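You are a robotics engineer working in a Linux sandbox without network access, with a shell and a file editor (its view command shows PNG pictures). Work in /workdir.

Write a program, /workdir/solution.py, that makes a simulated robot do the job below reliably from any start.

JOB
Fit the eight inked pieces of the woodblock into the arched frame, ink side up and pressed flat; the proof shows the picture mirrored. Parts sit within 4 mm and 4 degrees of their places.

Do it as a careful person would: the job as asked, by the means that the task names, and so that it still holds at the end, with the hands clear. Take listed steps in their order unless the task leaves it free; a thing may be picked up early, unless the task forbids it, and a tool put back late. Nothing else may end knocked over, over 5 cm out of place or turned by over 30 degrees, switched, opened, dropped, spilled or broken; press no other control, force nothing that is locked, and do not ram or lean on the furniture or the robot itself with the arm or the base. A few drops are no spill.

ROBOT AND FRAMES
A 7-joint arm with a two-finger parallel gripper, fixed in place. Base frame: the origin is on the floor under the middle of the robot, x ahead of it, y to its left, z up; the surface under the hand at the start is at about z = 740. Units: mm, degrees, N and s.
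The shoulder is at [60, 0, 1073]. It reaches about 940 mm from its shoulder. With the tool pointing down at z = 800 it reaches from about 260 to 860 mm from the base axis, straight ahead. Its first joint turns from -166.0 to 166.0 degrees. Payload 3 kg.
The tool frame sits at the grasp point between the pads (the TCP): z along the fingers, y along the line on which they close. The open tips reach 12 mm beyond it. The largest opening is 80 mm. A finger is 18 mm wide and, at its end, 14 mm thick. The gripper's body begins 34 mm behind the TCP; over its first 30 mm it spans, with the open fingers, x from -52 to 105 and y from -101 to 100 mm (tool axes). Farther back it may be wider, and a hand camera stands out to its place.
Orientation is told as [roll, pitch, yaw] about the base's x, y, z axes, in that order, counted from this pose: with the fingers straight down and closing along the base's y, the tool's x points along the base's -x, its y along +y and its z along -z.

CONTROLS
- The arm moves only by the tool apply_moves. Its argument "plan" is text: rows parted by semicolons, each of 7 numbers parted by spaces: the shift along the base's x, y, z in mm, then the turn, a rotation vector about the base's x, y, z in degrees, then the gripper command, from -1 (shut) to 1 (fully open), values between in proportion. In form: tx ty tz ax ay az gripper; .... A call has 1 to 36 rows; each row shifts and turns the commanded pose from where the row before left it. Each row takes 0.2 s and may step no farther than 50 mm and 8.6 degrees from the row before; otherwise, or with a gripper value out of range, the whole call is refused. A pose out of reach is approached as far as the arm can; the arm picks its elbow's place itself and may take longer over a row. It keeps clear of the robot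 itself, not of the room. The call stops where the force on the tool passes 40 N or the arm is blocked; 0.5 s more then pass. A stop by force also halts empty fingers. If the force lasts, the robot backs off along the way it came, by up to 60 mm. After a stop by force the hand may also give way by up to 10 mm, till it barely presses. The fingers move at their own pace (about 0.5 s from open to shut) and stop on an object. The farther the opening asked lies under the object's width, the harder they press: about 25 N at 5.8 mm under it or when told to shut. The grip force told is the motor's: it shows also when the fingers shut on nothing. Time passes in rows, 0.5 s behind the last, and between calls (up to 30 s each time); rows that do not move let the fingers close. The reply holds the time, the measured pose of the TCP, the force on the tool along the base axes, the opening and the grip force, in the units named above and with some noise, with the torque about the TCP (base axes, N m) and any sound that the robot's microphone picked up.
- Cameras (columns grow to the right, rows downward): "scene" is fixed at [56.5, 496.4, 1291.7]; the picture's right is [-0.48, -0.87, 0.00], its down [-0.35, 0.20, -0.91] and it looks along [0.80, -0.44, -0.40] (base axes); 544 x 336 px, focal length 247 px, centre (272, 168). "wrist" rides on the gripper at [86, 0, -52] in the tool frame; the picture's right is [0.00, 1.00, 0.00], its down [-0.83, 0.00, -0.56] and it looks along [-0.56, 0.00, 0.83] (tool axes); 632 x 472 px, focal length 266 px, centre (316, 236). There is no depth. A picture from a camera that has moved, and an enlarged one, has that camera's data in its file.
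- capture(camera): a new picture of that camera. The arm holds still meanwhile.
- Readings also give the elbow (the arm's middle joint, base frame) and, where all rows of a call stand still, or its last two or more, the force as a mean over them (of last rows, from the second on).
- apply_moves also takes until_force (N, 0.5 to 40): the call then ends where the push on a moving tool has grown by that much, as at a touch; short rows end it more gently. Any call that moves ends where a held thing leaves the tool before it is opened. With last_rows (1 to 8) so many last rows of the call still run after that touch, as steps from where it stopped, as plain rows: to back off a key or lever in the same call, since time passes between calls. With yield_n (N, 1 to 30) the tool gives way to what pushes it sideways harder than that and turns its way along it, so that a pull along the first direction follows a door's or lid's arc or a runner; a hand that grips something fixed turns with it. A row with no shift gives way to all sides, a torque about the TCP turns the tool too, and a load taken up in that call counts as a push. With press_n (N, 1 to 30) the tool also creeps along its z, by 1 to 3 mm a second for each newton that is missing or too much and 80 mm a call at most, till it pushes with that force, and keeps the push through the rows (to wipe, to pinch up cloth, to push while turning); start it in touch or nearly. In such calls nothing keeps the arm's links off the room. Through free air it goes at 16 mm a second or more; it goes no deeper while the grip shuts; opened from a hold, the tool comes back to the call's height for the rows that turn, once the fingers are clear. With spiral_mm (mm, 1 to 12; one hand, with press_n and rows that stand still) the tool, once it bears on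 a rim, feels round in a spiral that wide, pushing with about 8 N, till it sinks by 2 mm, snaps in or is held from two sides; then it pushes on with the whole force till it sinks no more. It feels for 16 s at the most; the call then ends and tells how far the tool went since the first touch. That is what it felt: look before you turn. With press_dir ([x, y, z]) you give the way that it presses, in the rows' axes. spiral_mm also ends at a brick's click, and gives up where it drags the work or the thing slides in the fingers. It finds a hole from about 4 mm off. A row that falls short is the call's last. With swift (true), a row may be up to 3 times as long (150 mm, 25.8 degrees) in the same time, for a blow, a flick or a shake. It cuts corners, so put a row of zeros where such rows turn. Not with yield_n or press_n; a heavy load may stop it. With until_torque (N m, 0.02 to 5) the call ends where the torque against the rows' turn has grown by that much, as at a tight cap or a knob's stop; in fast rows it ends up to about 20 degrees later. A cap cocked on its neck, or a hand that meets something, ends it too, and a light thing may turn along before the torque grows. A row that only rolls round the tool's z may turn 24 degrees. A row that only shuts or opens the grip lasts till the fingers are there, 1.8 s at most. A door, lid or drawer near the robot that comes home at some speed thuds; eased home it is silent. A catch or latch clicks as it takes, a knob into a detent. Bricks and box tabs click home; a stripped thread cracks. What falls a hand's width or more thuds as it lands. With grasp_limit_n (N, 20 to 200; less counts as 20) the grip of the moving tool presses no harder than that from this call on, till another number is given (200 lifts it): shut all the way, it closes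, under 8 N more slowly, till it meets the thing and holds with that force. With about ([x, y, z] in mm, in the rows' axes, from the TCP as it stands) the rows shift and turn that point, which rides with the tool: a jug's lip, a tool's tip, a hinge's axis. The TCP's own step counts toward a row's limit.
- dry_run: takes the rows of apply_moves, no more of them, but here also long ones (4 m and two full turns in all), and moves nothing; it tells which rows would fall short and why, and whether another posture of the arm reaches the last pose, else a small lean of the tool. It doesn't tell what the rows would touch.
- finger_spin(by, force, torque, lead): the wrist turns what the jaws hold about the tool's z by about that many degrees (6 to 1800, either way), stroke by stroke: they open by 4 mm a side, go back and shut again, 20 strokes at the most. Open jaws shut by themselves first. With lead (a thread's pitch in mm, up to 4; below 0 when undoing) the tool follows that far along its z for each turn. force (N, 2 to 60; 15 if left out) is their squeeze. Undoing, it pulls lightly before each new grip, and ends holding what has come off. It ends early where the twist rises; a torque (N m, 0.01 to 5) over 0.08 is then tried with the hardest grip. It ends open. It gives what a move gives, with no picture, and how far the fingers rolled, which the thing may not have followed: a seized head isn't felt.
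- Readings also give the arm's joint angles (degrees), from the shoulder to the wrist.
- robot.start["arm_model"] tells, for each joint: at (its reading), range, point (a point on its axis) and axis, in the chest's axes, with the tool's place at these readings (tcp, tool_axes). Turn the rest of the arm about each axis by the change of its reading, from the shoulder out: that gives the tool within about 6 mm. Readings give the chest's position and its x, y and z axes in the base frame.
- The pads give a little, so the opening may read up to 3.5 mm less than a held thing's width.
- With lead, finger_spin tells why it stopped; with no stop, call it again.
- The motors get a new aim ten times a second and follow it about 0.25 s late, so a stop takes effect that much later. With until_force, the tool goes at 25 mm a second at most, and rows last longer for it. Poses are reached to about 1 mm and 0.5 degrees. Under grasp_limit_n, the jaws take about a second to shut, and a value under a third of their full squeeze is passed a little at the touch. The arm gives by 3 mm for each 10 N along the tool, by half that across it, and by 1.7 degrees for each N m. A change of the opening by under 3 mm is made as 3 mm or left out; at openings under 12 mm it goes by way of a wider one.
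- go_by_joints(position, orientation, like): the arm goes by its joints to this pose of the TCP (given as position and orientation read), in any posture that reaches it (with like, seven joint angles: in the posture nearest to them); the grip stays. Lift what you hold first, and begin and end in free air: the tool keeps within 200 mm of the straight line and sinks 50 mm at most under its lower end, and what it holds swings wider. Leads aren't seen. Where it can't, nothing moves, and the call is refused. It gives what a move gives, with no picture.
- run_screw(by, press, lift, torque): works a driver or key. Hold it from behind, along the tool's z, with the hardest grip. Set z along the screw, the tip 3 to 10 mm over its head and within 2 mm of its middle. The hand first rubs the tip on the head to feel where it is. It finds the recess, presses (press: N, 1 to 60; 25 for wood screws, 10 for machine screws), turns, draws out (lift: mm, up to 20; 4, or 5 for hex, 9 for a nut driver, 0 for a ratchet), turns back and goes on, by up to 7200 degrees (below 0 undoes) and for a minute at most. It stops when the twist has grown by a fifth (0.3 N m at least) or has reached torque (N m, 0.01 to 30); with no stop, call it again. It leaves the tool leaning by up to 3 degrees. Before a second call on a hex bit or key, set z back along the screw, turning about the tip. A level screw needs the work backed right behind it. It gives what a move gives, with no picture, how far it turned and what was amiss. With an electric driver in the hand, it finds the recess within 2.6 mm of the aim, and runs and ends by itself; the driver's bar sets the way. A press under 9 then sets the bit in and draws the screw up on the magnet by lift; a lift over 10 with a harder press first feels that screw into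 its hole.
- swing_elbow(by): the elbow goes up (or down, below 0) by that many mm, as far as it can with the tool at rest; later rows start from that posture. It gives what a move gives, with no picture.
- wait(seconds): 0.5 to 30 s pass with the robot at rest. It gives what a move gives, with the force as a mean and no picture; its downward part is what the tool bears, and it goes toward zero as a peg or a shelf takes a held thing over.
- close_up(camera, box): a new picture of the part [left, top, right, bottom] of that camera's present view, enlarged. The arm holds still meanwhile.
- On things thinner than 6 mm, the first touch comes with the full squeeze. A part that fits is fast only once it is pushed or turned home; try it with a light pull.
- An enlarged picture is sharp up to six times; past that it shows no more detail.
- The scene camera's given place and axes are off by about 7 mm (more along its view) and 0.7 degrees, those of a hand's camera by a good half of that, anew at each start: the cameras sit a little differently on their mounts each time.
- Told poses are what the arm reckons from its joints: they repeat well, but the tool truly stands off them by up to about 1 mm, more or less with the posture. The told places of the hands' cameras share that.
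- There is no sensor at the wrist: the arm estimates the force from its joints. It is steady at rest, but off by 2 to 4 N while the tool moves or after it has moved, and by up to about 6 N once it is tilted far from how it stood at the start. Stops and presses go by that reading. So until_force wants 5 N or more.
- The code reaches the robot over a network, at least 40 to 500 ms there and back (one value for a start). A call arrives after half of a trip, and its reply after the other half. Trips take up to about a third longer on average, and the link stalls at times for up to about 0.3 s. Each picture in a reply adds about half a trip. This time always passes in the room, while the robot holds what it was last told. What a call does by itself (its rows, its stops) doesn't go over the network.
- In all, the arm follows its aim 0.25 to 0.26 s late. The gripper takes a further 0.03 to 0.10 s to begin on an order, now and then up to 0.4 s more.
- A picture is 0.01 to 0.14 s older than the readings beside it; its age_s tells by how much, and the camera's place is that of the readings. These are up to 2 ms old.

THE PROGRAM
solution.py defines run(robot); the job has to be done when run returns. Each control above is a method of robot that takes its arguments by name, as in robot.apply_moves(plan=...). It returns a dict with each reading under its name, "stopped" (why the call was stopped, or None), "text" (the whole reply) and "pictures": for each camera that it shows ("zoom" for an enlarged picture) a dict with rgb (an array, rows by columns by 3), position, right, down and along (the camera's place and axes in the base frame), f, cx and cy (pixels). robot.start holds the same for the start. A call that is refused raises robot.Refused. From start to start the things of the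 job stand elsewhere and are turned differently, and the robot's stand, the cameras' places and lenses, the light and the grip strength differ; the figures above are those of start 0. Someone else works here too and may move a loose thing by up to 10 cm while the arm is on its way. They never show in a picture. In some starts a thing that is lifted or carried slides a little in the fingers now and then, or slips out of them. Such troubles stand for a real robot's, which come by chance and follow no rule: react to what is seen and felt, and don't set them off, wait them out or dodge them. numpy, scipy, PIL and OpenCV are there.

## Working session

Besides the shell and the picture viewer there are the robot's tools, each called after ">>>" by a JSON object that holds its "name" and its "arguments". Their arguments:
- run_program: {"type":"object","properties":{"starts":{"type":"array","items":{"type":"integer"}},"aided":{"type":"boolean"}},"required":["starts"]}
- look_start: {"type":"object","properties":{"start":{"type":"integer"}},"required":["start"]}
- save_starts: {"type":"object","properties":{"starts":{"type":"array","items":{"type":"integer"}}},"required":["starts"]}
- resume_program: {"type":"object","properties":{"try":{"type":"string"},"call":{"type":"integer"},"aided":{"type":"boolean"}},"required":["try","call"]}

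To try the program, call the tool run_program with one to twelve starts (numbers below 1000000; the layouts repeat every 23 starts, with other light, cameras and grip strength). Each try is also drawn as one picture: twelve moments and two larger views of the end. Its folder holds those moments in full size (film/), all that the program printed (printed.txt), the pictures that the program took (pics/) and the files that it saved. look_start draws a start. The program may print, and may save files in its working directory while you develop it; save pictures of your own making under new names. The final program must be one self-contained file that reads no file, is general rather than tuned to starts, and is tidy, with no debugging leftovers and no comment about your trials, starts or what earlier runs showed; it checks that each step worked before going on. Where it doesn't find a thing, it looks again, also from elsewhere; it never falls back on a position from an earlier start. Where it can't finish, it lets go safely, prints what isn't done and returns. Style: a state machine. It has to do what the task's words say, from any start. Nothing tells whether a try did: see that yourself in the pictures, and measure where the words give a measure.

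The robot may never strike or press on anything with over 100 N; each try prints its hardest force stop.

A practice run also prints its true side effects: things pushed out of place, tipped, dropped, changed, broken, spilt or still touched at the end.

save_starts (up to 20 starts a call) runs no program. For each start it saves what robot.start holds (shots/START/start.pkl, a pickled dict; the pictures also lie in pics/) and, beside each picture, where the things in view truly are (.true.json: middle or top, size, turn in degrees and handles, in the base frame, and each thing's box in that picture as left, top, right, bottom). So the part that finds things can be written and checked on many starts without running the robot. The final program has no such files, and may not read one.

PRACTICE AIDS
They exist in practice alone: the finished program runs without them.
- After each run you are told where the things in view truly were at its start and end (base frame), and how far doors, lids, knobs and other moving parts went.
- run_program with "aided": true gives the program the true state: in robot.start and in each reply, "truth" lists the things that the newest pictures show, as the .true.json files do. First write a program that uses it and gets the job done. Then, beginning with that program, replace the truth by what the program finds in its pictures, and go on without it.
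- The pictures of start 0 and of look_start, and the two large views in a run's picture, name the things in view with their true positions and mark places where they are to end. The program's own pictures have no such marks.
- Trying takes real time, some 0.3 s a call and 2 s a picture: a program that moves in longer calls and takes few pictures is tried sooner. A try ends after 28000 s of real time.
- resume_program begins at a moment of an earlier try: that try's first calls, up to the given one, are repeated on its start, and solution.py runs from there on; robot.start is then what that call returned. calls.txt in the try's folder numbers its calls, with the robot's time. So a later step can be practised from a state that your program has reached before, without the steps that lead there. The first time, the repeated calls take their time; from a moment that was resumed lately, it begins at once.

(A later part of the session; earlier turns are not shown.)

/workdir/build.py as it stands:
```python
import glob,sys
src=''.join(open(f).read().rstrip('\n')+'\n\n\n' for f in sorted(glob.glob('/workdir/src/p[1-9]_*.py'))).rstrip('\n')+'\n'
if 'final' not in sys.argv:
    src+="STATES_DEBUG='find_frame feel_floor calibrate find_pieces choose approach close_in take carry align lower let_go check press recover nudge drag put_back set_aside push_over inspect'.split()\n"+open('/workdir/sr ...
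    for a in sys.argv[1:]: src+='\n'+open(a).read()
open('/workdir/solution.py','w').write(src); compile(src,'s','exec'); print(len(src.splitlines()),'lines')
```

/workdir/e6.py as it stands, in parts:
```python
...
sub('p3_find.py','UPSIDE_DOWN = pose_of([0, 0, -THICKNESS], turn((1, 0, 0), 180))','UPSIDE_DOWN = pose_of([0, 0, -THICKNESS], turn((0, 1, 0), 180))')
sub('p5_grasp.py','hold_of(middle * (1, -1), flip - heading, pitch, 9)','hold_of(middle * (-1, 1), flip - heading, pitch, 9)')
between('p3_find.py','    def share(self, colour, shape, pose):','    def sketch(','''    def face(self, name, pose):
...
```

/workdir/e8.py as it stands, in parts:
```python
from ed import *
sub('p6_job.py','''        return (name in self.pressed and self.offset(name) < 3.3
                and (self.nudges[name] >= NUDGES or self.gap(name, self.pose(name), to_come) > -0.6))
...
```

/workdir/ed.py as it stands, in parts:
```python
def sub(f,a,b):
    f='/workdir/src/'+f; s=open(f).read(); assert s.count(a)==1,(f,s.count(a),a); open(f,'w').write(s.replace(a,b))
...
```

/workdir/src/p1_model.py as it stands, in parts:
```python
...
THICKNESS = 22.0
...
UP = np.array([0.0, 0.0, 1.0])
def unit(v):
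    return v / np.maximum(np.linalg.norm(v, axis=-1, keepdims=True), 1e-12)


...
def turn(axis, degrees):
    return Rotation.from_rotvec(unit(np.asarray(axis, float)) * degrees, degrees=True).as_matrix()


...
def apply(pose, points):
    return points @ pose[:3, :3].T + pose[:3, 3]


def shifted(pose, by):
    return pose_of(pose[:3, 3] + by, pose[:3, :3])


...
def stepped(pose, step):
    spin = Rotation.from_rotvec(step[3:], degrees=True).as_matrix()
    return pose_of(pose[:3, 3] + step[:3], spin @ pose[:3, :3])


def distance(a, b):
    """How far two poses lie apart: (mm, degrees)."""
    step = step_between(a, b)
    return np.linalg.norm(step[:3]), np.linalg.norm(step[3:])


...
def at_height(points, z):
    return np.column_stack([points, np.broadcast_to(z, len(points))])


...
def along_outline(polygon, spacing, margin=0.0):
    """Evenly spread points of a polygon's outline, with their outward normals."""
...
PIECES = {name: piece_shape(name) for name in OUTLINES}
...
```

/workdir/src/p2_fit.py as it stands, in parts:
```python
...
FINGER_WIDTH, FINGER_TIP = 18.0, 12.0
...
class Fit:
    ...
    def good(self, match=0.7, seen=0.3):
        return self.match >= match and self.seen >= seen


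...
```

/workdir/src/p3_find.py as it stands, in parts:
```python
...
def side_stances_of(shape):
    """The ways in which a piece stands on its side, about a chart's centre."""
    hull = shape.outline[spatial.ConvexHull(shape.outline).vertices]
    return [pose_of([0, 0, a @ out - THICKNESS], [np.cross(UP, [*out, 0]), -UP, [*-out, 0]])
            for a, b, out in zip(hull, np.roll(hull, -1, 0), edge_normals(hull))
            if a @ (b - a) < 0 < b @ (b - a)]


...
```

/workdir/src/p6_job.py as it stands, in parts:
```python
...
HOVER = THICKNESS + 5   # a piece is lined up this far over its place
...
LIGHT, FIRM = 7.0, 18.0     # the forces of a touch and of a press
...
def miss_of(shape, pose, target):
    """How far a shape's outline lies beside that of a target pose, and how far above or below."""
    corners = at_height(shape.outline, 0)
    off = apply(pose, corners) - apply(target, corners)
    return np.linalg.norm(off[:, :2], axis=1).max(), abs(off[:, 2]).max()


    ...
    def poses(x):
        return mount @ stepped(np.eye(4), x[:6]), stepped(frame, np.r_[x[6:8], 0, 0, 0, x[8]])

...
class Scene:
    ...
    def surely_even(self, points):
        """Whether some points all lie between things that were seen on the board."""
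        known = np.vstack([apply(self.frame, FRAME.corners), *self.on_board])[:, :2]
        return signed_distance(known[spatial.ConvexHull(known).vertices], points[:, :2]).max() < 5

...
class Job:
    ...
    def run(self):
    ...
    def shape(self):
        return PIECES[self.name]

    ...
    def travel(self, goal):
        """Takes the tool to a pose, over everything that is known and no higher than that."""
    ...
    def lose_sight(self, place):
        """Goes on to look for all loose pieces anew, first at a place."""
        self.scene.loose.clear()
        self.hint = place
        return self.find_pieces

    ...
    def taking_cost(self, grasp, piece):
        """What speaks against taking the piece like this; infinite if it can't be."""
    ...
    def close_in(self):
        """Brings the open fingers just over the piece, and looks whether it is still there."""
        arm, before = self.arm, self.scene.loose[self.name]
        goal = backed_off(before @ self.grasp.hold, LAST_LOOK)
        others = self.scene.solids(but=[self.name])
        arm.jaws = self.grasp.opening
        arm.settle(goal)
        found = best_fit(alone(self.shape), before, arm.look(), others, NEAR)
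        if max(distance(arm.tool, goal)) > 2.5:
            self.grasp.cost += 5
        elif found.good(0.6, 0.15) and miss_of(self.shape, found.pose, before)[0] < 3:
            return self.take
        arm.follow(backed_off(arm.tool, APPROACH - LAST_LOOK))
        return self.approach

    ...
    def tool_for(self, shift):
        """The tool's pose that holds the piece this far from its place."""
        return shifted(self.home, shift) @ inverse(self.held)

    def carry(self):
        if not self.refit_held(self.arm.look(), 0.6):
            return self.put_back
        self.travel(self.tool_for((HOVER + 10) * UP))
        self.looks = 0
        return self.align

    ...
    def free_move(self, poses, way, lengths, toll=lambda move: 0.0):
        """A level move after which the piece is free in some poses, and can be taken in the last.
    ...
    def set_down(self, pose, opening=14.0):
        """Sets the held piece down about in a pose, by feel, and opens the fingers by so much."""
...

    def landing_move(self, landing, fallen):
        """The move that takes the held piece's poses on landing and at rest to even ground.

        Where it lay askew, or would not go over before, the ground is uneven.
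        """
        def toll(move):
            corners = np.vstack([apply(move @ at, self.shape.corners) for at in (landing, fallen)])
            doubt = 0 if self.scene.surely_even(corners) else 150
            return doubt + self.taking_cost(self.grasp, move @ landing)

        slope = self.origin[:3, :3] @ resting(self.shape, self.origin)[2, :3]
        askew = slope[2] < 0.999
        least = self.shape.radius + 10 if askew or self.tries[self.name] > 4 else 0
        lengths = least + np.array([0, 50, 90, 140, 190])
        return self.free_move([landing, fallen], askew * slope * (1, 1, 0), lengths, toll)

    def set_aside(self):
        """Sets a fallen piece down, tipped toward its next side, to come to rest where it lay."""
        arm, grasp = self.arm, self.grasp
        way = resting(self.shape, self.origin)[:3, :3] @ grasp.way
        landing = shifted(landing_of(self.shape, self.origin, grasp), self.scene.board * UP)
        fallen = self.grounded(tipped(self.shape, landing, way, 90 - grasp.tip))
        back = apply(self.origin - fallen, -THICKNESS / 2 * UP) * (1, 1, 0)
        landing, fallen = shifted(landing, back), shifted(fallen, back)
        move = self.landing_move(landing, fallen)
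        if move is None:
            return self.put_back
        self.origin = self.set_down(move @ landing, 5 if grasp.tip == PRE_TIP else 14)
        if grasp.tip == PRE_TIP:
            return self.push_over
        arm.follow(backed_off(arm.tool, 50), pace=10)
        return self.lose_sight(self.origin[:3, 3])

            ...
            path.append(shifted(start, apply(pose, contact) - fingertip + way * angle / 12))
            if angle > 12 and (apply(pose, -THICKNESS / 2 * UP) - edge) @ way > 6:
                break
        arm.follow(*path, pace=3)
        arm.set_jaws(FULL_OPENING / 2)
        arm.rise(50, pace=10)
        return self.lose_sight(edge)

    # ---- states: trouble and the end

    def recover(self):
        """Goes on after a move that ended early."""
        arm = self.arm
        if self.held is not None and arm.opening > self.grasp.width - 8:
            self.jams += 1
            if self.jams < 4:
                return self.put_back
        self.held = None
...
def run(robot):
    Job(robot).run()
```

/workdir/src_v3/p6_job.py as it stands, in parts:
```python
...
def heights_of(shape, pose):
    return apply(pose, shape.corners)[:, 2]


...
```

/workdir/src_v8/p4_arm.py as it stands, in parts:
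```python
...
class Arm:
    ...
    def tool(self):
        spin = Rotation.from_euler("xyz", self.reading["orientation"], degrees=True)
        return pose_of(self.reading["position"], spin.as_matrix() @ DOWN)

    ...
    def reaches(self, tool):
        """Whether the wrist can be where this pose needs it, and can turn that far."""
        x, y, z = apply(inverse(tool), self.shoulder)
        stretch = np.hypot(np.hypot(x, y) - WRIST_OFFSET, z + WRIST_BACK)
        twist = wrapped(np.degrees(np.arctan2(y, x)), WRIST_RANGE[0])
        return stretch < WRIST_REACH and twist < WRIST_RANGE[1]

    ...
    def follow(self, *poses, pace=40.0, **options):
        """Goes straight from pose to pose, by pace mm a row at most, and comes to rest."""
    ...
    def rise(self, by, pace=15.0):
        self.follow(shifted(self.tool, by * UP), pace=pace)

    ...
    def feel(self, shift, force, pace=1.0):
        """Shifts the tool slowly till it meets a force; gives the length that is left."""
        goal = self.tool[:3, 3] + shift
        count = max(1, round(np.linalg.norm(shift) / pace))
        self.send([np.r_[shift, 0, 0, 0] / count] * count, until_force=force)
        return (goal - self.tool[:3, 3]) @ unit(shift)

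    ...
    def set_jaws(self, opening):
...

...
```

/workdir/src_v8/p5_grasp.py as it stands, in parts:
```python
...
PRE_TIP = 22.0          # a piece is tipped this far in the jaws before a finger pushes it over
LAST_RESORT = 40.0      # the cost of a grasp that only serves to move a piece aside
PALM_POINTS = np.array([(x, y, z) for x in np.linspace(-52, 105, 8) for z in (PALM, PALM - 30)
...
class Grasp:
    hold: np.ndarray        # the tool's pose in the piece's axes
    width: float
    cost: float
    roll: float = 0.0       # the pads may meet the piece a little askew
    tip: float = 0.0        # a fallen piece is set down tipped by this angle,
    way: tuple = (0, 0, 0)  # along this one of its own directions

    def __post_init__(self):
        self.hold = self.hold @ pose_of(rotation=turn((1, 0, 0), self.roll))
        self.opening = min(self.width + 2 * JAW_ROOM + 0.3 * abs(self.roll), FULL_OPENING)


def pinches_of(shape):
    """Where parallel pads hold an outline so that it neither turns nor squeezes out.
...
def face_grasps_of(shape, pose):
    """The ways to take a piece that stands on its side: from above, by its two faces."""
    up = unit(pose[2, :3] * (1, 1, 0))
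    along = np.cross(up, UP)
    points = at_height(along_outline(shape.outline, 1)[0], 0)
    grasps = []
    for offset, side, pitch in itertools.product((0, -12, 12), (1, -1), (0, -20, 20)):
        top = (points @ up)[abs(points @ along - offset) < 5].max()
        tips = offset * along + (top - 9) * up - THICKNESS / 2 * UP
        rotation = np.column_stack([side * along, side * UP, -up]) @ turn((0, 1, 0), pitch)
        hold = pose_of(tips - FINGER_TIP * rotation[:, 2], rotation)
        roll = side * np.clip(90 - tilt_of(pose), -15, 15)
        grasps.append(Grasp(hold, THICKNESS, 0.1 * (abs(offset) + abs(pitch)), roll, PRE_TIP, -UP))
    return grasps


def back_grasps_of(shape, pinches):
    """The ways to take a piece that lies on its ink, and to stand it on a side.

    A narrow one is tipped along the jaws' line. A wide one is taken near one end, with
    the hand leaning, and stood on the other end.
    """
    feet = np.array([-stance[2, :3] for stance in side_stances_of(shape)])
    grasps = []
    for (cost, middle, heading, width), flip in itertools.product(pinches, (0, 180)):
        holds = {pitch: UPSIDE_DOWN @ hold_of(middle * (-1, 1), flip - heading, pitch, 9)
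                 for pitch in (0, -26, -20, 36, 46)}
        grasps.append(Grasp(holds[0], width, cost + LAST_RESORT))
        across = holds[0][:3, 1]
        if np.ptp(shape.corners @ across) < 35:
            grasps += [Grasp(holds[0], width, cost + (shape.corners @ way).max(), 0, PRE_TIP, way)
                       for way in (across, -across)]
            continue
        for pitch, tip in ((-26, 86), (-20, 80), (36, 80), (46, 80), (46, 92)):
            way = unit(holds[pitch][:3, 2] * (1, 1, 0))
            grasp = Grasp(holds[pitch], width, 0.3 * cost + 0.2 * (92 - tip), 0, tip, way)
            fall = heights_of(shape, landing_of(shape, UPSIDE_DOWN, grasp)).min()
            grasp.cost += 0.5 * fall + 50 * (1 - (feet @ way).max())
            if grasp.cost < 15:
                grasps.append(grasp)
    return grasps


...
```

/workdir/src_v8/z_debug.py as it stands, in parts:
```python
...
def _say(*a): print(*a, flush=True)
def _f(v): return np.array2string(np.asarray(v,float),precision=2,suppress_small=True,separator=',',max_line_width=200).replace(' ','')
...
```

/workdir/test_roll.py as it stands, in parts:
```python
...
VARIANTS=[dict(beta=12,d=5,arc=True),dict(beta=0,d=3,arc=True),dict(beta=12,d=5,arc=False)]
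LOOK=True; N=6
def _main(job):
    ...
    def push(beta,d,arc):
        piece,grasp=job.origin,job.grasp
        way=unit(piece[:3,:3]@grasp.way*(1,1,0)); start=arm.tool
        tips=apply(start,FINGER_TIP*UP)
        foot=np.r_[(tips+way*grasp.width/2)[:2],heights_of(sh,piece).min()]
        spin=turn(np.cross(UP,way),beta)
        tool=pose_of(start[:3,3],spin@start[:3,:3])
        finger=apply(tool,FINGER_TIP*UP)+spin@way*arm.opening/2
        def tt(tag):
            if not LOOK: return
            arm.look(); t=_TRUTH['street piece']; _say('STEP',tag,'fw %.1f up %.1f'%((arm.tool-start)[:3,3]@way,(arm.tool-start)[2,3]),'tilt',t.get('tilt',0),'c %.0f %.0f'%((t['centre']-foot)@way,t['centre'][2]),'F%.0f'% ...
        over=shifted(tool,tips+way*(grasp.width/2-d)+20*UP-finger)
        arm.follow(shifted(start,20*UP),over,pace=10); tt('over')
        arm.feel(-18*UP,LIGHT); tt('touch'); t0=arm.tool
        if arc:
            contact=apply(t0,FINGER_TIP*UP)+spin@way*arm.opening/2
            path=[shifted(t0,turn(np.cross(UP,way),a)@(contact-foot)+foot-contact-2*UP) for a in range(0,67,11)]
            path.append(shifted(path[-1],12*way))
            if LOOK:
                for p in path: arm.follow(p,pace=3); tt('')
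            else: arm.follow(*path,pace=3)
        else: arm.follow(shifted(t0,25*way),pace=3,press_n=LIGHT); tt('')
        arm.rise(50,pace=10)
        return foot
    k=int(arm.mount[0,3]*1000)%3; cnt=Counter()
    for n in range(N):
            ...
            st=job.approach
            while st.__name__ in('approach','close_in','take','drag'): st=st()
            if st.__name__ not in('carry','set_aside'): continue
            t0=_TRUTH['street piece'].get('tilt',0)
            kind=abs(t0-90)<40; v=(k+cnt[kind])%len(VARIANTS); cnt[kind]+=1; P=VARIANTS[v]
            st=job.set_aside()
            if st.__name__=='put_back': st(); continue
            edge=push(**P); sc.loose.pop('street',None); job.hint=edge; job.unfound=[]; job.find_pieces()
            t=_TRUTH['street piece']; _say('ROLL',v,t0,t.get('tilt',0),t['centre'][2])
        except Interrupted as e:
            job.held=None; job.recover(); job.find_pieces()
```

```bash
cd /workdir && grep -h "STEP\|ROLL" runs/035_start340/trace.txt | cut -c6-200 | awk '{printf "%s | ", $0} /^[0-9] /{print ""}' | sed 's/#[0-9]* //g; s/ w [0-9.]*//g'
```

```text
over fw -13.6 up 20.4 tilt 0 c -14 763 F2 | touch fw -13.7 up 9.6 tilt 0 c -14 763 F2 |  fw -13.6 up 9.5 tilt 0 c -14 763 F6 |  fw -8.6 up 8.8 tilt 14 c -11 766 F10 |  fw -4.4 up 7.6 tilt 28 c -8 768 F9 |  fw -2.3 up 1.5 tilt 90 c -1 766 F1 |  fw 2.4 up 3.2 tilt 90 c -1 766 F1 |  fw 6.2 up 0.7 tilt 90 c -1 766 F1 |  fw 8.8 up -3.0 tilt 90 c -1 766 F2 |  fw 20.7 up -2.9 tilt 90 c 1 766 F1 | 1 0 90 766.0 | 
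over fw -14.7 up 20.1 tilt 90 c -11 766 F-1 | touch fw -14.4 up 9.0 tilt 90 c -11 766 F2 |  fw -14.4 up 8.8 tilt 90 c -11 766 F5 |  fw -10.0 up 8.5 tilt 79 c -8 768 F8 |  fw -5.6 up 3.7 tilt 43 c -7 769 F2 |  fw -0.4 up 4.9 tilt 0 c 1 763 F2 |  fw 2.3 up 2.9 tilt 0 c 1 763 F1 |  fw 7.0 up -0.1 tilt 0 c 1 763 F1 |  fw 8.4 up -3.8 tilt 0 c 1 763 F0 |  fw 21.5 up -3.7 tilt 0 c 3 763 F2 | 1 90 0 763.0 | 
over fw -12.7 up 24.8 tilt 0 c -14 763 F1 | touch fw -11.7 up 13.9 tilt 0 c -14 763 F2 |  fw 10.8 up 2.9 tilt 90 c 4 766 F3 | 2 0 90 766.0 | 
over fw -12.3 up 24.4 tilt 90 c -11 766 F1 | touch fw -12.6 up 13.7 tilt 90 c -11 766 F2 |  fw 10.6 up 4.6 tilt 90 c -12 766 F2 | 2 90 90 766.0 | 
over fw -12.6 up 23.9 tilt 90 c -11 766 F2 | touch fw -12.7 up 13.8 tilt 90 c -11 766 F2 |  fw -12.7 up 13.6 tilt 90 c -11 766 F5 |  fw -7.4 up 12.9 tilt 77 c -7 768 F8 |  fw -3.5 up 12.2 tilt 66 c -5 769 F9 |  fw 0.2 up 7.0 tilt 35 c -2 769 F3 |  fw 5.2 up 9.4 tilt 0 c 2 763 F3 |  fw 8.8 up 5.6 tilt 0 c 2 763 F3 |  fw 11.6 up 2.3 tilt 0 c 2 763 F3 |  fw 24.9 up 1.6 tilt 0 c 5 763 F1 | 0 90 0 763.0 | 
over fw -13.0 up 24.1 tilt 0 c -14 763 F2 | touch fw -11.8 up 13.8 tilt 0 c -14 763 F3 |  fw -12.2 up 13.5 tilt 0 c -14 763 F6 |  fw -7.0 up 12.9 tilt 14 c -11 766 F7 |  fw -2.7 up 12.0 tilt 26 c -9 768 F5 |  fw 0.4 up 7.0 tilt 90 c -2 766 F2 |  fw 5.5 up 8.3 tilt 90 c -2 766 F2 |  fw 8.5 up 5.6 tilt 90 c -2 766 F2 |  fw 11.9 up 1.9 tilt 90 c -2 766 F2 |  fw 23.4 up 2.5 tilt 90 c 2 766 F4 | 0 0 90 766.0 | 
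```

```bash
cd /workdir && grep -v "STEP\|^     mv" runs/035_start340/trace.txt | sed -n 8,24p | cut -c1-220; sed -i 's/^VARIANTS=.*/VARIANTS=[dict(beta=12,d=5,arc=True),dict(beta=0,d=2,arc=True),dict(beta=0,d=4,arc=True)]/; s/^LOOK=True; N=6/LOOK=False; N=15/' test_roll.py; python build.py test_roll.py
```

```text
[86] set_aside street -> push_over
[124] find_pieces street -> check #28 #29(stre 0.89/1.00 i0.00) #30 #31(stre 0.88/1.00 i0.72)
ROLL 1 0 90 766.0
[135] approach street -> close_in #32(stre 0.86/0.99 i0.00) piece [544.3,141.46,764.13] tilt 90 r 504 grasp [-0.11,13.78,-11.] hd 0 lean 90 roll -57 w 22 c 0.0
[139] close_in street -> approach #33(stre 0.90/0.92)
[141] approach street -> close_in #34(stre 0.91/1.00 i0.00) piece [544.47,141.36,764.05] tilt 90 r 505 grasp [-0.11,13.78,-11.] hd 0 lean 90 roll -57 w 22 c 0.0
[147] close_in street -> approach #35(stre 0.97/0.93)
[149] approach street -> close_in #36(stre 0.88/1.00 i0.00) piece [544.34,141.3,763.89] tilt 90 r 504 grasp [-0.11,13.78,-11.] hd 0 lean 90 roll -57 w 22 c 0.0
[156] close_in street -> approach #37(stre 0.95/0.91)
[158] approach street -> close_in #38(stre 0.87/1.00 i0.01) piece [544.22,141.2,764.17] tilt 90 r 504 grasp [-0.11,13.78,-11.] hd 0 lean 90 roll -57 w 22 c 0.0
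[164] close_in street -> approach #39(stre 0.98/0.91)
[166] approach street -> close_in #40(stre 0.88/0.96 i0.01) piece [542.03,139.22,765.09] tilt 90 r 502 grasp [-0.11,13.78,-11.] hd 0 lean 90 roll -57 w 22 c 0.0
[169] close_in street -> take #41(stre 0.97/0.95)
[175] take street -> set_aside
[181] set_aside street -> push_over
[205] find_pieces street -> check #52 #53(stre 0.93/1.00 i0.77)
ROLL 1 90 0 763.0
2021 lines
```

>>> {"name": "run_program", "arguments": {"starts": [328,292,301,343], "aided": true}}

```text
start 328: the program ran to its end; ended at 897 s after 356 calls; force stops 0; side effects: none; picture: runs/036_start328/film.png
truly, at the start (base frame, mm): arched block frame middle [560.0, 105.0, 762.0], turned -91.0 degrees; street piece middle [493.0, 360.0, 763.0], turned 87.0 degrees; gabled house piece middle [612.0, 431.0, 763.0], turned 0.0 degrees; stepped house piece middle [619.0, -194.0, 763.0], turned -174.0 degrees; low house piece middle [713.0, 145.0, 763.0], turned 84.0 degrees; tree piece middle [449.0, -99.0, 760.0], turned -170.0 degrees; sun piece middle [545.0, -171.0, 763.0], turned 172.0 degrees; day sky piece middle [687.0, 353.0, 763.0], turned 81.0 degrees; evening sky piece middle [705.0, 16.0, 763.0], turned 81.0 degrees
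truly, at the end (base frame, mm): arched block frame middle [560.0, 104.0, 762.0], turned -91.0 degrees; street piece middle [614.0, 280.0, 763.0], turned 162.0 degrees; gabled house piece middle [612.0, 431.0, 763.0], turned 0.0 degrees; stepped house piece middle [619.0, -194.0, 763.0], turned -174.0 degrees; low house piece middle [713.0, 145.0, 763.0], turned 84.0 degrees; tree piece middle [447.0, -99.0, 760.0], turned -172.0 degrees; sun piece middle [545.0, -171.0, 763.0], turned 172.0 degrees; day sky piece middle [693.0, 354.0, 763.0], turned 89.0 degrees; evening sky piece middle [705.0, 16.0, 763.0], turned 81.0 degrees; inking board middle [617.0, 104.0, 746.0], turned -91.0 degrees
seated 0 pics 117 real 896 set_aside:stre>push_over take:stre>set_aside set_aside:stre>push_over take:stre>set_aside set_aside:stre!slip recover:stre>find_pieces take:stre>set_aside set_aside:stre>push_over close_in:stre>approach take:stre>set_aside set_aside:stre>push_over set_aside:stre>push_over take:stre>set_aside set_aside:stre>push_over

start 292: the program ran to its end; ended at 675 s after 329 calls; force stops 0; side effects: none; picture: runs/036_start292/film.png
truly, at the start (base frame, mm): arched block frame middle [510.0, 434.0, 762.0], turned -45.0 degrees; street piece middle [205.0, 539.0, 759.0], turned 53.0 degrees; gabled house piece middle [238.0, 684.0, 763.0], turned -49.0 degrees; stepped house piece middle [834.0, 358.0, 763.0], turned -76.0 degrees; low house piece middle [538.0, 642.0, 763.0], turned 129.0 degrees; tree piece middle [501.0, 211.0, 751.0], turned 121.0 degrees; sun piece middle [695.0, 127.0, 763.0], turned -163.0 degrees; day sky piece middle [419.0, 697.0, 763.0], turned 127.0 degrees; evening sky piece middle [664.0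, 566.0, 763.0], turned 38.0 degrees
truly, at the end (base frame, mm): arched block frame middle [510.0, 434.0, 762.0], turned -45.0 degrees; street piece middle [73.0, 510.0, 751.0], turned 52.0 degrees; gabled house piece middle [238.0, 684.0, 763.0], turned -49.0 degrees; stepped house piece middle [834.0, 358.0, 763.0], turned -76.0 degrees; low house piece middle [538.0, 642.0, 763.0], turned 129.0 degrees; tree piece middle [501.0, 211.0, 751.0], turned 121.0 degrees; sun piece middle [695.0, 127.0, 763.0], turned -163.0 degrees; day sky piece middle [419.0, 697.0, 763.0], turned 127.0 degrees; evening sky piece middle [664.0, 566.0, 763.0], turned 38.0 degrees
seated 0 pics 103 real 606 set_aside:stre>push_over set_aside:stre>push_over take:stre!slip recover:stre>find_pieces set_aside:stre>push_over take:stre>set_aside set_aside:stre>push_over set_aside:stre>push_over set_aside:stre>push_over set_aside:stre>push_over take:stre>set_aside set_aside:stre>push_over take:stre>set_aside set_aside:stre>push_over

start 301: the program ran to its end; ended at 844 s after 281 calls; force stops 0; side effects: none; picture: runs/036_start301/film.png
truly, at the start (base frame, mm): arched block frame middle [568.0, 50.0, 762.0], turned -90.0 degrees; street piece middle [452.0, 305.0, 761.0], turned 126.0 degrees; gabled house piece middle [553.0, 458.0, 757.0], turned -66.0 degrees; stepped house piece middle [726.0, -255.0, 763.0], turned -141.0 degrees; low house piece middle [730.0, 18.0, 763.0], turned -135.0 degrees; tree piece middle [425.0, 15.0, 751.0], turned -18.0 degrees; sun piece middle [459.0, -291.0, 760.0], turned -173.0 degrees; day sky piece middle [657.0, 276.0, 763.0], turned -53.0 degrees; evening sky piece middle [699.0, -75.0, 763.0], turned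 -91.0 degrees; inking board middle [625.0, 50.0, 746.0], turned -90.0 degrees
truly, at the end (base frame, mm): arched block frame middle [568.0, 50.0, 762.0], turned -90.0 degrees; street piece middle [333.0, 298.0, 751.0], turned 116.0 degrees; gabled house piece middle [553.0, 458.0, 757.0], turned -66.0 degrees; low house piece middle [730.0, 18.0, 763.0], turned -135.0 degrees; tree piece middle [425.0, 15.0, 751.0], turned -18.0 degrees; sun piece middle [459.0, -291.0, 760.0], turned -173.0 degrees; day sky piece middle [657.0, 276.0, 763.0], turned -53.0 degrees; evening sky piece middle [699.0, -75.0, 763.0], turned -91.0 degrees
seated 0 pics 131 real 892 set_aside:stre>push_over approach:stre>choose approach:stre>find_pieces approach:stre>choose approach:stre>find_pieces take:stre>set_aside set_aside:stre>push_over set_aside:stre>push_over approach:stre>find_pieces approach:stre>choose take:stre>set_aside set_aside:stre>find_pieces take:stre>set_aside set_aside:stre>push_over

start 343: the program ran to its end; ended at 807 s after 347 calls; force stops 0; side effects: none; picture: runs/036_start343/film.png
truly, at the start (base frame, mm): arched block frame middle [503.0, 448.0, 762.0], turned -46.0 degrees; street piece middle [215.0, 647.0, 763.0], turned -2.0 degrees; gabled house piece middle [304.0, 768.0, 763.0], turned -31.0 degrees; stepped house piece middle [620.0, 130.0, 757.0], turned -66.0 degrees; low house piece middle [555.0, 619.0, 763.0], turned -74.0 degrees; tree piece middle [457.0, 258.0, 751.0], turned 110.0 degrees; sun piece middle [776.0, 137.0, 751.0], turned 101.0 degrees; day sky piece middle [406.0, 692.0, 763.0], turned -118.0 degrees; evening sky piece middle [709.0, 503.0, 763.0], turned -43.0 degrees
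truly, at the end (base frame, mm): arched block frame middle [503.0, 448.0, 762.0], turned -46.0 degrees; street piece middle [330.0, 619.0, 766.0], turned 130.0 degrees; gabled house piece middle [303.0, 768.0, 763.0], turned -30.0 degrees; stepped house piece middle [620.0, 130.0, 757.0], turned -66.0 degrees; low house piece middle [555.0, 619.0, 763.0], turned -74.0 degrees; tree piece middle [457.0, 258.0, 751.0], turned 110.0 degrees; sun piece middle [776.0, 137.0, 751.0], turned 101.0 degrees; day sky piece middle [408.0, 692.0, 763.0], turned -119.0 degrees; evening sky piece middle [709.0, 503.0, 763.0], turned -43.0 degrees; inking board middle [545.0, 487.0, 746.0], turned -46.0 degrees
seated 0 pics 130 real 757 set_aside:stre>push_over take:stre>set_aside set_aside:stre>push_over take:stre!slip recover:stre>find_pieces take:stre!slip recover:stre>find_pieces take:stre>set_aside set_aside:stre>find_pieces approach:stre>drag drag:stre>find_pieces set_aside:stre>push_over take:stre!slip recover:stre>find_pieces
```

```bash
cd /workdir && for d in runs/036_start*; do echo $d; grep -h ROLL $d/trace.txt | cut -c6- | sed 's/\.0//g' | tr '\n' ';'; echo; done
```

```text
runs/036_start292
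0 5 0 751;1 0 0 751;2 0 90 754;0 90 0 751;0 0 0 751;1 0 0 751;2 0 90 754;1 90 90 754;2 90 0 751;0 0 0 751;1 0 0 751;2 0 90 754;0 90 0 751;0 0 0 751;
runs/036_start301
1 8 90 754;1 90 0 751;2 0 90 754;2 91 84 763;0 87 0 751;0 0 90 754;1 90 90 754;2 90 0 751;
runs/036_start328
1 0 90 766;1 90 90 766;0 90 90 766;1 90 0 763;2 0 90 766;2 90 90 766;0 90 90 766;1 90 90 766;2 90 0 763;0 0 0 763;1 0 90 766;0 90 90 766;1 90 90 766;2 90 0 763;
runs/036_start343
1 0 90 766;1 90 90 766;2 180 0 763;0 0 90 766;2 90 0 763;1 0 90 766;0 90 90 766;1 90 0 763;2 0 90 766;2 90 0 763;0 0 90 766;
```

```bash
cd /workdir && python - <<'E'
s=open('test_roll.py').read()
import re
s=re.sub(r'^VARIANTS=.*$','VARIANTS=[dict(beta=0,d=4,arc=True),dict(beta=0,d=5.5,arc=True),dict(beta=0,d=7,arc=True)]',s,flags=re.M)
s=s.replace("        return foot\n","        job.way=way; return foot\n")
s=s.replace("_say('ROLL',v,t0,t.get('tilt',0),t['centre'][2])","_say('ROLL',v,t0,t.get('tilt',0),t['centre'][2],'c%.0f'%((t['centre']-edge)@job.way))")
open('test_roll.py','w').write(s)
E
python build.py test_roll.py
```

```text
2021 lines
```

>>> {"name": "run_program", "arguments": {"starts": [328,292,301,340], "aided": true}}

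```text
start 328: the program ran to its end; ended at 873 s after 350 calls; force stops 0; side effects: none; picture: runs/037_start328/film.png
truly, at the start (base frame, mm): arched block frame middle [560.0, 105.0, 762.0], turned -91.0 degrees; street piece middle [493.0, 360.0, 763.0], turned 87.0 degrees; gabled house piece middle [612.0, 431.0, 763.0], turned 0.0 degrees; stepped house piece middle [619.0, -194.0, 763.0], turned -174.0 degrees; low house piece middle [713.0, 145.0, 763.0], turned 84.0 degrees; tree piece middle [449.0, -99.0, 760.0], turned -170.0 degrees; sun piece middle [545.0, -171.0, 763.0], turned 172.0 degrees; day sky piece middle [687.0, 353.0, 763.0], turned 81.0 degrees; evening sky piece middle [705.0, 16.0, 763.0], turned 81.0 degrees
truly, at the end (base frame, mm): arched block frame middle [560.0, 105.0, 762.0], turned -91.0 degrees; street piece middle [411.0, 365.0, 751.0], turned 79.0 degrees; gabled house piece middle [612.0, 431.0, 763.0], turned 0.0 degrees; stepped house piece middle [619.0, -194.0, 763.0], turned -174.0 degrees; low house piece middle [713.0, 145.0, 763.0], turned 84.0 degrees; tree piece middle [448.0, -99.0, 760.0], turned -171.0 degrees; sun piece middle [545.0, -171.0, 763.0], turned 172.0 degrees; day sky piece middle [687.0, 353.0, 763.0], turned 81.0 degrees; evening sky piece middle [705.0, 16.0, 763.0], turned 81.0 degrees
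seated 0 pics 120 real 913 set_aside:stre>push_over set_aside:stre>push_over take:stre>set_aside set_aside:stre>push_over set_aside:stre>push_over take:stre>set_aside set_aside:stre>push_over close_in:stre>approach approach:stre>find_pieces set_aside:stre>push_over take:stre>set_aside set_aside:stre>push_over take:stre>set_aside set_aside:stre>push_over

start 292: the program ran to its end; ended at 832 s after 352 calls; force stops 0; side effects: none; picture: runs/037_start292/film.png
truly, at the start (base frame, mm): arched block frame middle [510.0, 434.0, 762.0], turned -45.0 degrees; street piece middle [205.0, 539.0, 759.0], turned 53.0 degrees; gabled house piece middle [238.0, 684.0, 763.0], turned -49.0 degrees; stepped house piece middle [834.0, 358.0, 763.0], turned -76.0 degrees; low house piece middle [538.0, 642.0, 763.0], turned 129.0 degrees; tree piece middle [501.0, 211.0, 751.0], turned 121.0 degrees; sun piece middle [695.0, 127.0, 763.0], turned -163.0 degrees; day sky piece middle [419.0, 697.0, 763.0], turned 127.0 degrees; evening sky piece middle [664.0, 566.0, 763.0], turned 38.0 degrees
truly, at the end (base frame, mm): arched block frame middle [510.0, 434.0, 762.0], turned -45.0 degrees; street piece middle [201.0, 381.0, 751.0], turned 39.0 degrees; gabled house piece middle [238.0, 684.0, 763.0], turned -49.0 degrees; stepped house piece middle [834.0, 358.0, 763.0], turned -76.0 degrees; low house piece middle [538.0, 642.0, 763.0], turned 129.0 degrees; tree piece middle [501.0, 211.0, 751.0], turned 121.0 degrees; sun piece middle [695.0, 127.0, 763.0], turned -163.0 degrees; day sky piece middle [419.0, 697.0, 763.0], turned 127.0 degrees; evening sky piece middle [664.0, 566.0, 763.0], turned 38.0 degrees
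seated 0 pics 139 real 941 set_aside:stre>push_over take:stre>set_aside set_aside:stre>push_over set_aside:stre>push_over set_aside:stre>push_over take:stre>set_aside set_aside:stre>push_over set_aside:stre>push_over take:stre>set_aside set_aside:stre>push_over set_aside:stre>push_over set_aside:stre>push_over take:stre>set_aside set_aside:stre!slip

start 301: the program ran to its end; ended at 919 s after 325 calls; force stops 0; side effects: none; picture: runs/037_start301/film.png
truly, at the start (base frame, mm): arched block frame middle [568.0, 50.0, 762.0], turned -90.0 degrees; street piece middle [452.0, 305.0, 761.0], turned 126.0 degrees; gabled house piece middle [553.0, 458.0, 757.0], turned -66.0 degrees; stepped house piece middle [726.0, -255.0, 763.0], turned -141.0 degrees; low house piece middle [730.0, 18.0, 763.0], turned -135.0 degrees; tree piece middle [425.0, 15.0, 751.0], turned -18.0 degrees; sun piece middle [459.0, -291.0, 760.0], turned -173.0 degrees; day sky piece middle [657.0, 276.0, 763.0], turned -53.0 degrees; evening sky piece middle [699.0, -75.0, 763.0], turned -91.0 degrees; inking board middle [625.0, 50.0, 746.0], turned -90.0 degrees
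truly, at the end (base frame, mm): arched block frame middle [568.0, 50.0, 762.0], turned -90.0 degrees; street piece middle [367.0, 262.0, 751.0], turned 14.0 degrees; gabled house piece middle [553.0, 458.0, 757.0], turned -66.0 degrees; stepped house piece middle [726.0, -255.0, 763.0], turned -141.0 degrees; low house piece middle [730.0, 18.0, 763.0], turned -135.0 degrees; tree piece middle [425.0, 15.0, 751.0], turned -18.0 degrees; sun piece middle [459.0, -291.0, 760.0], turned -173.0 degrees; day sky piece middle [657.0, 276.0, 763.0], turned -53.0 degrees; evening sky piece middle [699.0, -75.0, 763.0], turned -91.0 degrees
seated 0 pics 127 real 1040 set_aside:stre>push_over approach:stre>choose approach:stre>find_pieces close_in:stre>approach approach:stre>find_pieces take:stre>set_aside set_aside:stre>push_over set_aside:stre>push_over take:stre>set_aside set_aside:stre>push_over set_aside:stre>push_over take:stre>set_aside set_aside:stre>push_over take:stre>set_aside

start 340: the program ran to its end; ended at 1060 s after 360 calls; force stops 0; side effects: none; picture: runs/037_start340/film.png
truly, at the start (base frame, mm): arched block frame middle [618.0, -100.0, 762.0], turned -90.0 degrees; street piece middle [547.0, 155.0, 763.0], turned 88.0 degrees; gabled house piece middle [471.0, 197.0, 751.0], turned -40.0 degrees; stepped house piece middle [791.0, -462.0, 763.0], turned 15.0 degrees; low house piece middle [660.0, 90.0, 763.0], turned -107.0 degrees; tree piece middle [479.0, -335.0, 751.0], turned 9.0 degrees; sun piece middle [698.0, -429.0, 763.0], turned 83.0 degrees; day sky piece middle [782.0, 131.0, 763.0], turned -10.0 degrees; evening sky piece middle [775.0, -19.0, 763.0], turned 48.0 degrees; inking board middle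 [675.0, -100.0, 746.0], turned -90.0 degrees
truly, at the end (base frame, mm): arched block frame middle [618.0, -100.0, 762.0], turned -90.0 degrees; street piece middle [667.0, 198.0, 763.0], turned 22.0 degrees; gabled house piece middle [387.0, 204.0, 751.0], turned -38.0 degrees; stepped house piece middle [791.0, -462.0, 763.0], turned 15.0 degrees; low house piece middle [660.0, 90.0, 763.0], turned -107.0 degrees; tree piece middle [479.0, -335.0, 751.0], turned 9.0 degrees; sun piece middle [698.0, -429.0, 763.0], turned 83.0 degrees; day sky piece middle [782.0, 131.0, 763.0], turned -10.0 degrees; evening sky piece middle [775.0, -19.0, 763.0], turned 48.0 degrees; inking board middle [675.0, -100.0, 746.0], turned -90.0 degrees; woodcut proof middle [977.0, 65.0, 860.0], turned -88.0 degrees
seated 0 pics 154 real 1285 set_aside:stre>push_over take:stre>set_aside set_aside:stre>push_over set_aside:stre>push_over take:stre>set_aside set_aside:stre>push_over set_aside:stre>push_over take:stre>set_aside set_aside:stre>push_over take:stre>set_aside set_aside:stre>push_over set_aside:stre>push_over approach:stre>find_pieces approach:stre>find_pieces
```

```bash
cd /workdir && for d in $(ls -d runs/*_start* | tail -4); do echo $d; grep -h ROLL $d/trace.txt | cut -c6- | sed 's/\.0//g' | tr '\n' ';'; echo; done
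```

```text
runs/037_start292
1 5 90 754 c5;1 90 0 751 c8;2 0 0 751 c-5;0 0 90 754 c4;2 90 0 751 c7;1 0 90 754 c5;0 89 0 751 c5;2 0 0 751 c-4;0 0 90 754 c3;1 0 90 754 c5;2 90 90 754 c-1;0 90 0 751 c7;
runs/037_start301
0 8 90 754 c5;0 90 0 751 c6;1 1 90 754 c2;1 90 0 751 c3;2 0 90 754 c7;2 90 90 754 c-2;0 90 0 751 c6;0 0 90 754 c6;1 90 0 751 c7;1 0 90 754 c5;2 90 90 754 c-3;0 90 0 751 c5;
runs/037_start328
2 0 0 763 c-6;0 0 90 753 c-32;2 90 0 751 c0;1 0 90 754 c4;0 90 0 751 c6;2 0 90 754 c5;1 90 90 754 c-0;2 90 90 754 c-1;0 90 0 751 c9;0 0 90 754 c3;1 90 0 751 c6;1 0 90 754 c4;2 90 90 754 c-4;0 90 0 751 c6;
runs/037_start340
0 0 90 766 c5;0 90 0 763 c6;1 0 90 766 c4;1 90 0 763 c9;2 0 90 766 c6;2 90 90 766 c-2;0 90 0 763 c7;0 0 90 766 c6;1 90 90 766 c4;2 90 0 763 c8;1 0 90 766 c6;0 90 0 763 c8;
```

```bash
cd /workdir && cp -r src src_v9 && python - <<'E'
from ed import *
f='p5_grasp.py'
sub(f,'''LAST_RESORT = 40.0 ''','''SLENDER = 35.0          # a piece that is no wider would slide under that push; it is rolled,
LEDGE = 4.0             # by a finger that bears on so much of its top
LAST_RESORT = 40.0 ''')
sub(f,'''    way: tuple = (0, 0, 0)  # along this one of its own directions
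''','''    way: tuple = (0, 0, 0)  # along this one of its own directions,
    then: str = ""          # and may then need a "push" or a "roll"
''')
sub(f,'''    points = at_height(along_outline(shape.outline, 1)[0], 0)
    grasps = []
''','''    points = at_height(along_outline(shape.outline, 1)[0], 0)
    tip, then = (0, "roll") if np.ptp(points @ up) < SLENDER else (PRE_TIP, "push")
    grasps = []
''')
sub(f,'''        grasps.append(Grasp(hold, THICKNESS, 0.1 * (abs(offset) + abs(pitch)), roll, PRE_TIP, -UP))
''','''        cost = 0.1 * (abs(offset) + abs(pitch))
        grasps.append(Grasp(hold, THICKNESS, cost, roll, tip, -UP, then))
''')
sub(f,'''    A narrow one is tipped along the jaws' line. A wide one is taken near one end, with
''','''    A slender one is rolled onto a straight side. A wide one is taken near one end, with
''')
sub(f,'''        across = holds[0][:3, 1]
        if np.ptp(shape.corners @ across) < 35:
            grasps += [Grasp(holds[0], width, cost + (shape.corners @ way).max(), 0, PRE_TIP, way)
                       for way in (across, -across)]
            continue
''','''        if np.ptp(shape.corners @ feet.T, axis=0).min() < SLENDER:
            grasps += [Grasp(holds[0], width, cost, way=way, then="roll")
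                       for way in (holds[0][:3, 1], -holds[0][:3, 1])
                       if ((shape.corners - holds[0][:3, 3]) @ way).max() < width / 2 + 1]
            continue
''')
f='p6_job.py'
sub(f,'''        if max(distance(arm.tool, goal)) > 2.5:
            self.grasp.cost += 5
        elif found.good(0.6, 0.15) and miss_of(self.shape, found.pose, before)[0] < 3:
            return self.take
''','''        moved = miss_of(self.shape, found.pose, before)[0]
        if max(distance(arm.tool, goal)) > 2.5:
            self.grasp.cost += 5
        elif found.good(0.6, 0.15) and moved < 3:
            return self.take
        elif (found.good(0.9, 0.6) and moved < 8 and self.looks < 5
              and self.taking_cost(self.grasp, found.pose) < np.inf):
            self.scene.loose[self.name] = found.pose
            self.looks += 1
            return self.close_in
''')
sub(f,'''    def landing_move(self, landing, fallen):
        """The move that takes the held piece's poses on landing and at rest to even ground.

        Where it lay askew, or would not go over before, the ground is uneven.
        """
        def toll(move):
            corners = np.vstack([apply(move @ at, self.shape.corners) for at in (landing, fallen)])
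            doubt = 0 if self.scene.surely_even(corners) else 150
            return doubt + self.taking_cost(self.grasp, move @ landing)
''','''    def landing_move(self, poses):
        """The move that takes the held piece's poses, from landing to rest, to even ground.

        Where it lay askew, or would not go over before, the ground is uneven.
        """
        def toll(move):
            corners = np.vstack([apply(move @ poses[i], self.shape.corners) for i in (0, -1)])
            doubt = 0 if self.scene.surely_even(corners) else 150
            return doubt + self.taking_cost(self.grasp, move @ poses[0])
''')
sub(f,'''self.free_move([landing, fallen], askew''','''self.free_move(poses, askew''')
sub(f,'''        move = self.landing_move(landing, fallen)
        if move is None:
            return self.put_back
        self.origin = self.set_down(move @ landing, 5 if grasp.tip == PRE_TIP else 14)
        if grasp.tip == PRE_TIP:
            return self.push_over
''','''        fingers = [shifted(landing, -25 * way), shifted(fallen, 20 * way)] * (grasp.then == "roll")
        move = self.landing_move([landing, *fingers, fallen])
        if move is None:
            return self.put_back
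        self.origin = self.set_down(move @ landing, {"push": 5, "roll": 22, "": 14}[grasp.then])
        if grasp.then:
            return self.push_over if grasp.then == "push" else self.roll_over
''')
sub(f,'''    # ---- states: trouble and the end
''','''    def roll_over(self):
        """Bears on the piece's upper edge with one finger, and leads that over the lower edge."""
        arm, piece, grasp = self.arm, self.origin, self.grasp
        way, over = unit(piece[:3, :3] @ grasp.way * (1, 1, 0)), shifted(arm.tool, 20 * UP)
        arm.follow(over, shifted(over, ((grasp.width - arm.opening) / 2 - LEDGE) * way), pace=10)
        arm.feel(-18 * UP, LIGHT)
        height = arm.tool[2, 3] - FINGER_TIP - heights_of(self.shape, piece).min()
        lever = height * UP - LEDGE * way
        path = [shifted(arm.tool, turn(np.cross(UP, way), angle) @ lever - lever - 2 * UP)
                for angle in range(0, 70, 11)]
        arm.follow(*path, shifted(path[-1], 12 * way), pace=3)
        arm.rise(50, pace=10)
        return self.lose_sight(piece[:3, 3])

    # ---- states: trouble and the end
''')
E
sed -i 's/push_over inspect/push_over roll_over inspect/' build.py
cat > t77.py <<'E'
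from dev import *
sh=PIECES['street']; G=back_grasps_of(sh,pinches_of(sh))
print(Counter((g.then,g.tip) for g in G)); print([(np.round(g.hold[:3,3]).tolist(),np.round(g.way,2).tolist(),round(g.cost,1)) for g in G if g.then][:6])
for n,sh in PIECES.items(): print(n,Counter((g.then,g.tip) for s in side_stances_of(sh) for g in face_grasps_of(sh,s)))
E
python t77.py | cut -c1-400
cat > test_street.py <<'E'
# practice only: the street and two more pieces fall on purpose, the street rolled far over
def _main(job):
    rng=np.random.default_rng(int(abs(job.arm.mount[:3,3]).sum()*1000+job.arm.tool[0,3]*7+np.asarray(job.arm.robot.start['pictures']['wrist']['rgb']).sum())%2**31)
    todo=['street','street',rng.choice([n for n in PIECES if n!='street'])]; carry=job.carry
    def dropper():
        if job.name not in todo: return carry()
        todo.remove(job.name); arm=job.arm
        goal=job.tool_for((HOVER+10)*UP); goal[:2,3]+=rng.normal(0,25,2)
        a=rng.uniform(.3,1); goal[:2,3]=a*goal[:2,3]+(1-a)*arm.tool[:2,3]; goal[2,3]+=rng.uniform(0,25)
        lean=rng.choice([25,45]); d=turn(UP,rng.uniform(0,360))[:,0]
        if job.name=='street': lean=rng.choice([-55,-45,45,55]); d=goal[:3,0]
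        job.travel(goal)
        g2=shifted(stepped(goal,np.r_[0,0,0,d*lean]),UP*abs(lean)*1.2)
        if arm.reaches(g2): arm.follow(g2)
        _say('DROP',job.name,_f(arm.tool[:3,3]),lean); _EV.append('DROP:'+job.name[:4])
        arm.set_jaws(80); job.held=None; arm.follow(shifted(arm.tool,30*UP))
        return job.recover
    dropper.__name__='carry'
    job.carry=dropper
    job.run()
E
python build.py test_street.py
```

```text
Counter({('', 0.0): 16, ('roll', 0.0): 2})
[([-22.0, -2.0, -25.0], [-0.0, -1.0, -0.0], np.float64(0.1)), ([-22.0, -2.0, -25.0], [0.0, -1.0, 0.0], np.float64(0.1))]
street Counter({('roll', 0): 36, ('push', 22.0): 36})
gabled house Counter({('push', 22.0): 90})
tree Counter({('push', 22.0): 108})
stepped house Counter({('push', 22.0): 72})
low house Counter({('push', 22.0): 108})
day sky Counter({('push', 22.0): 72})
evening sky Counter({('push', 22.0): 72})
sun Counter({('push', 22.0): 162})
2011 lines
```

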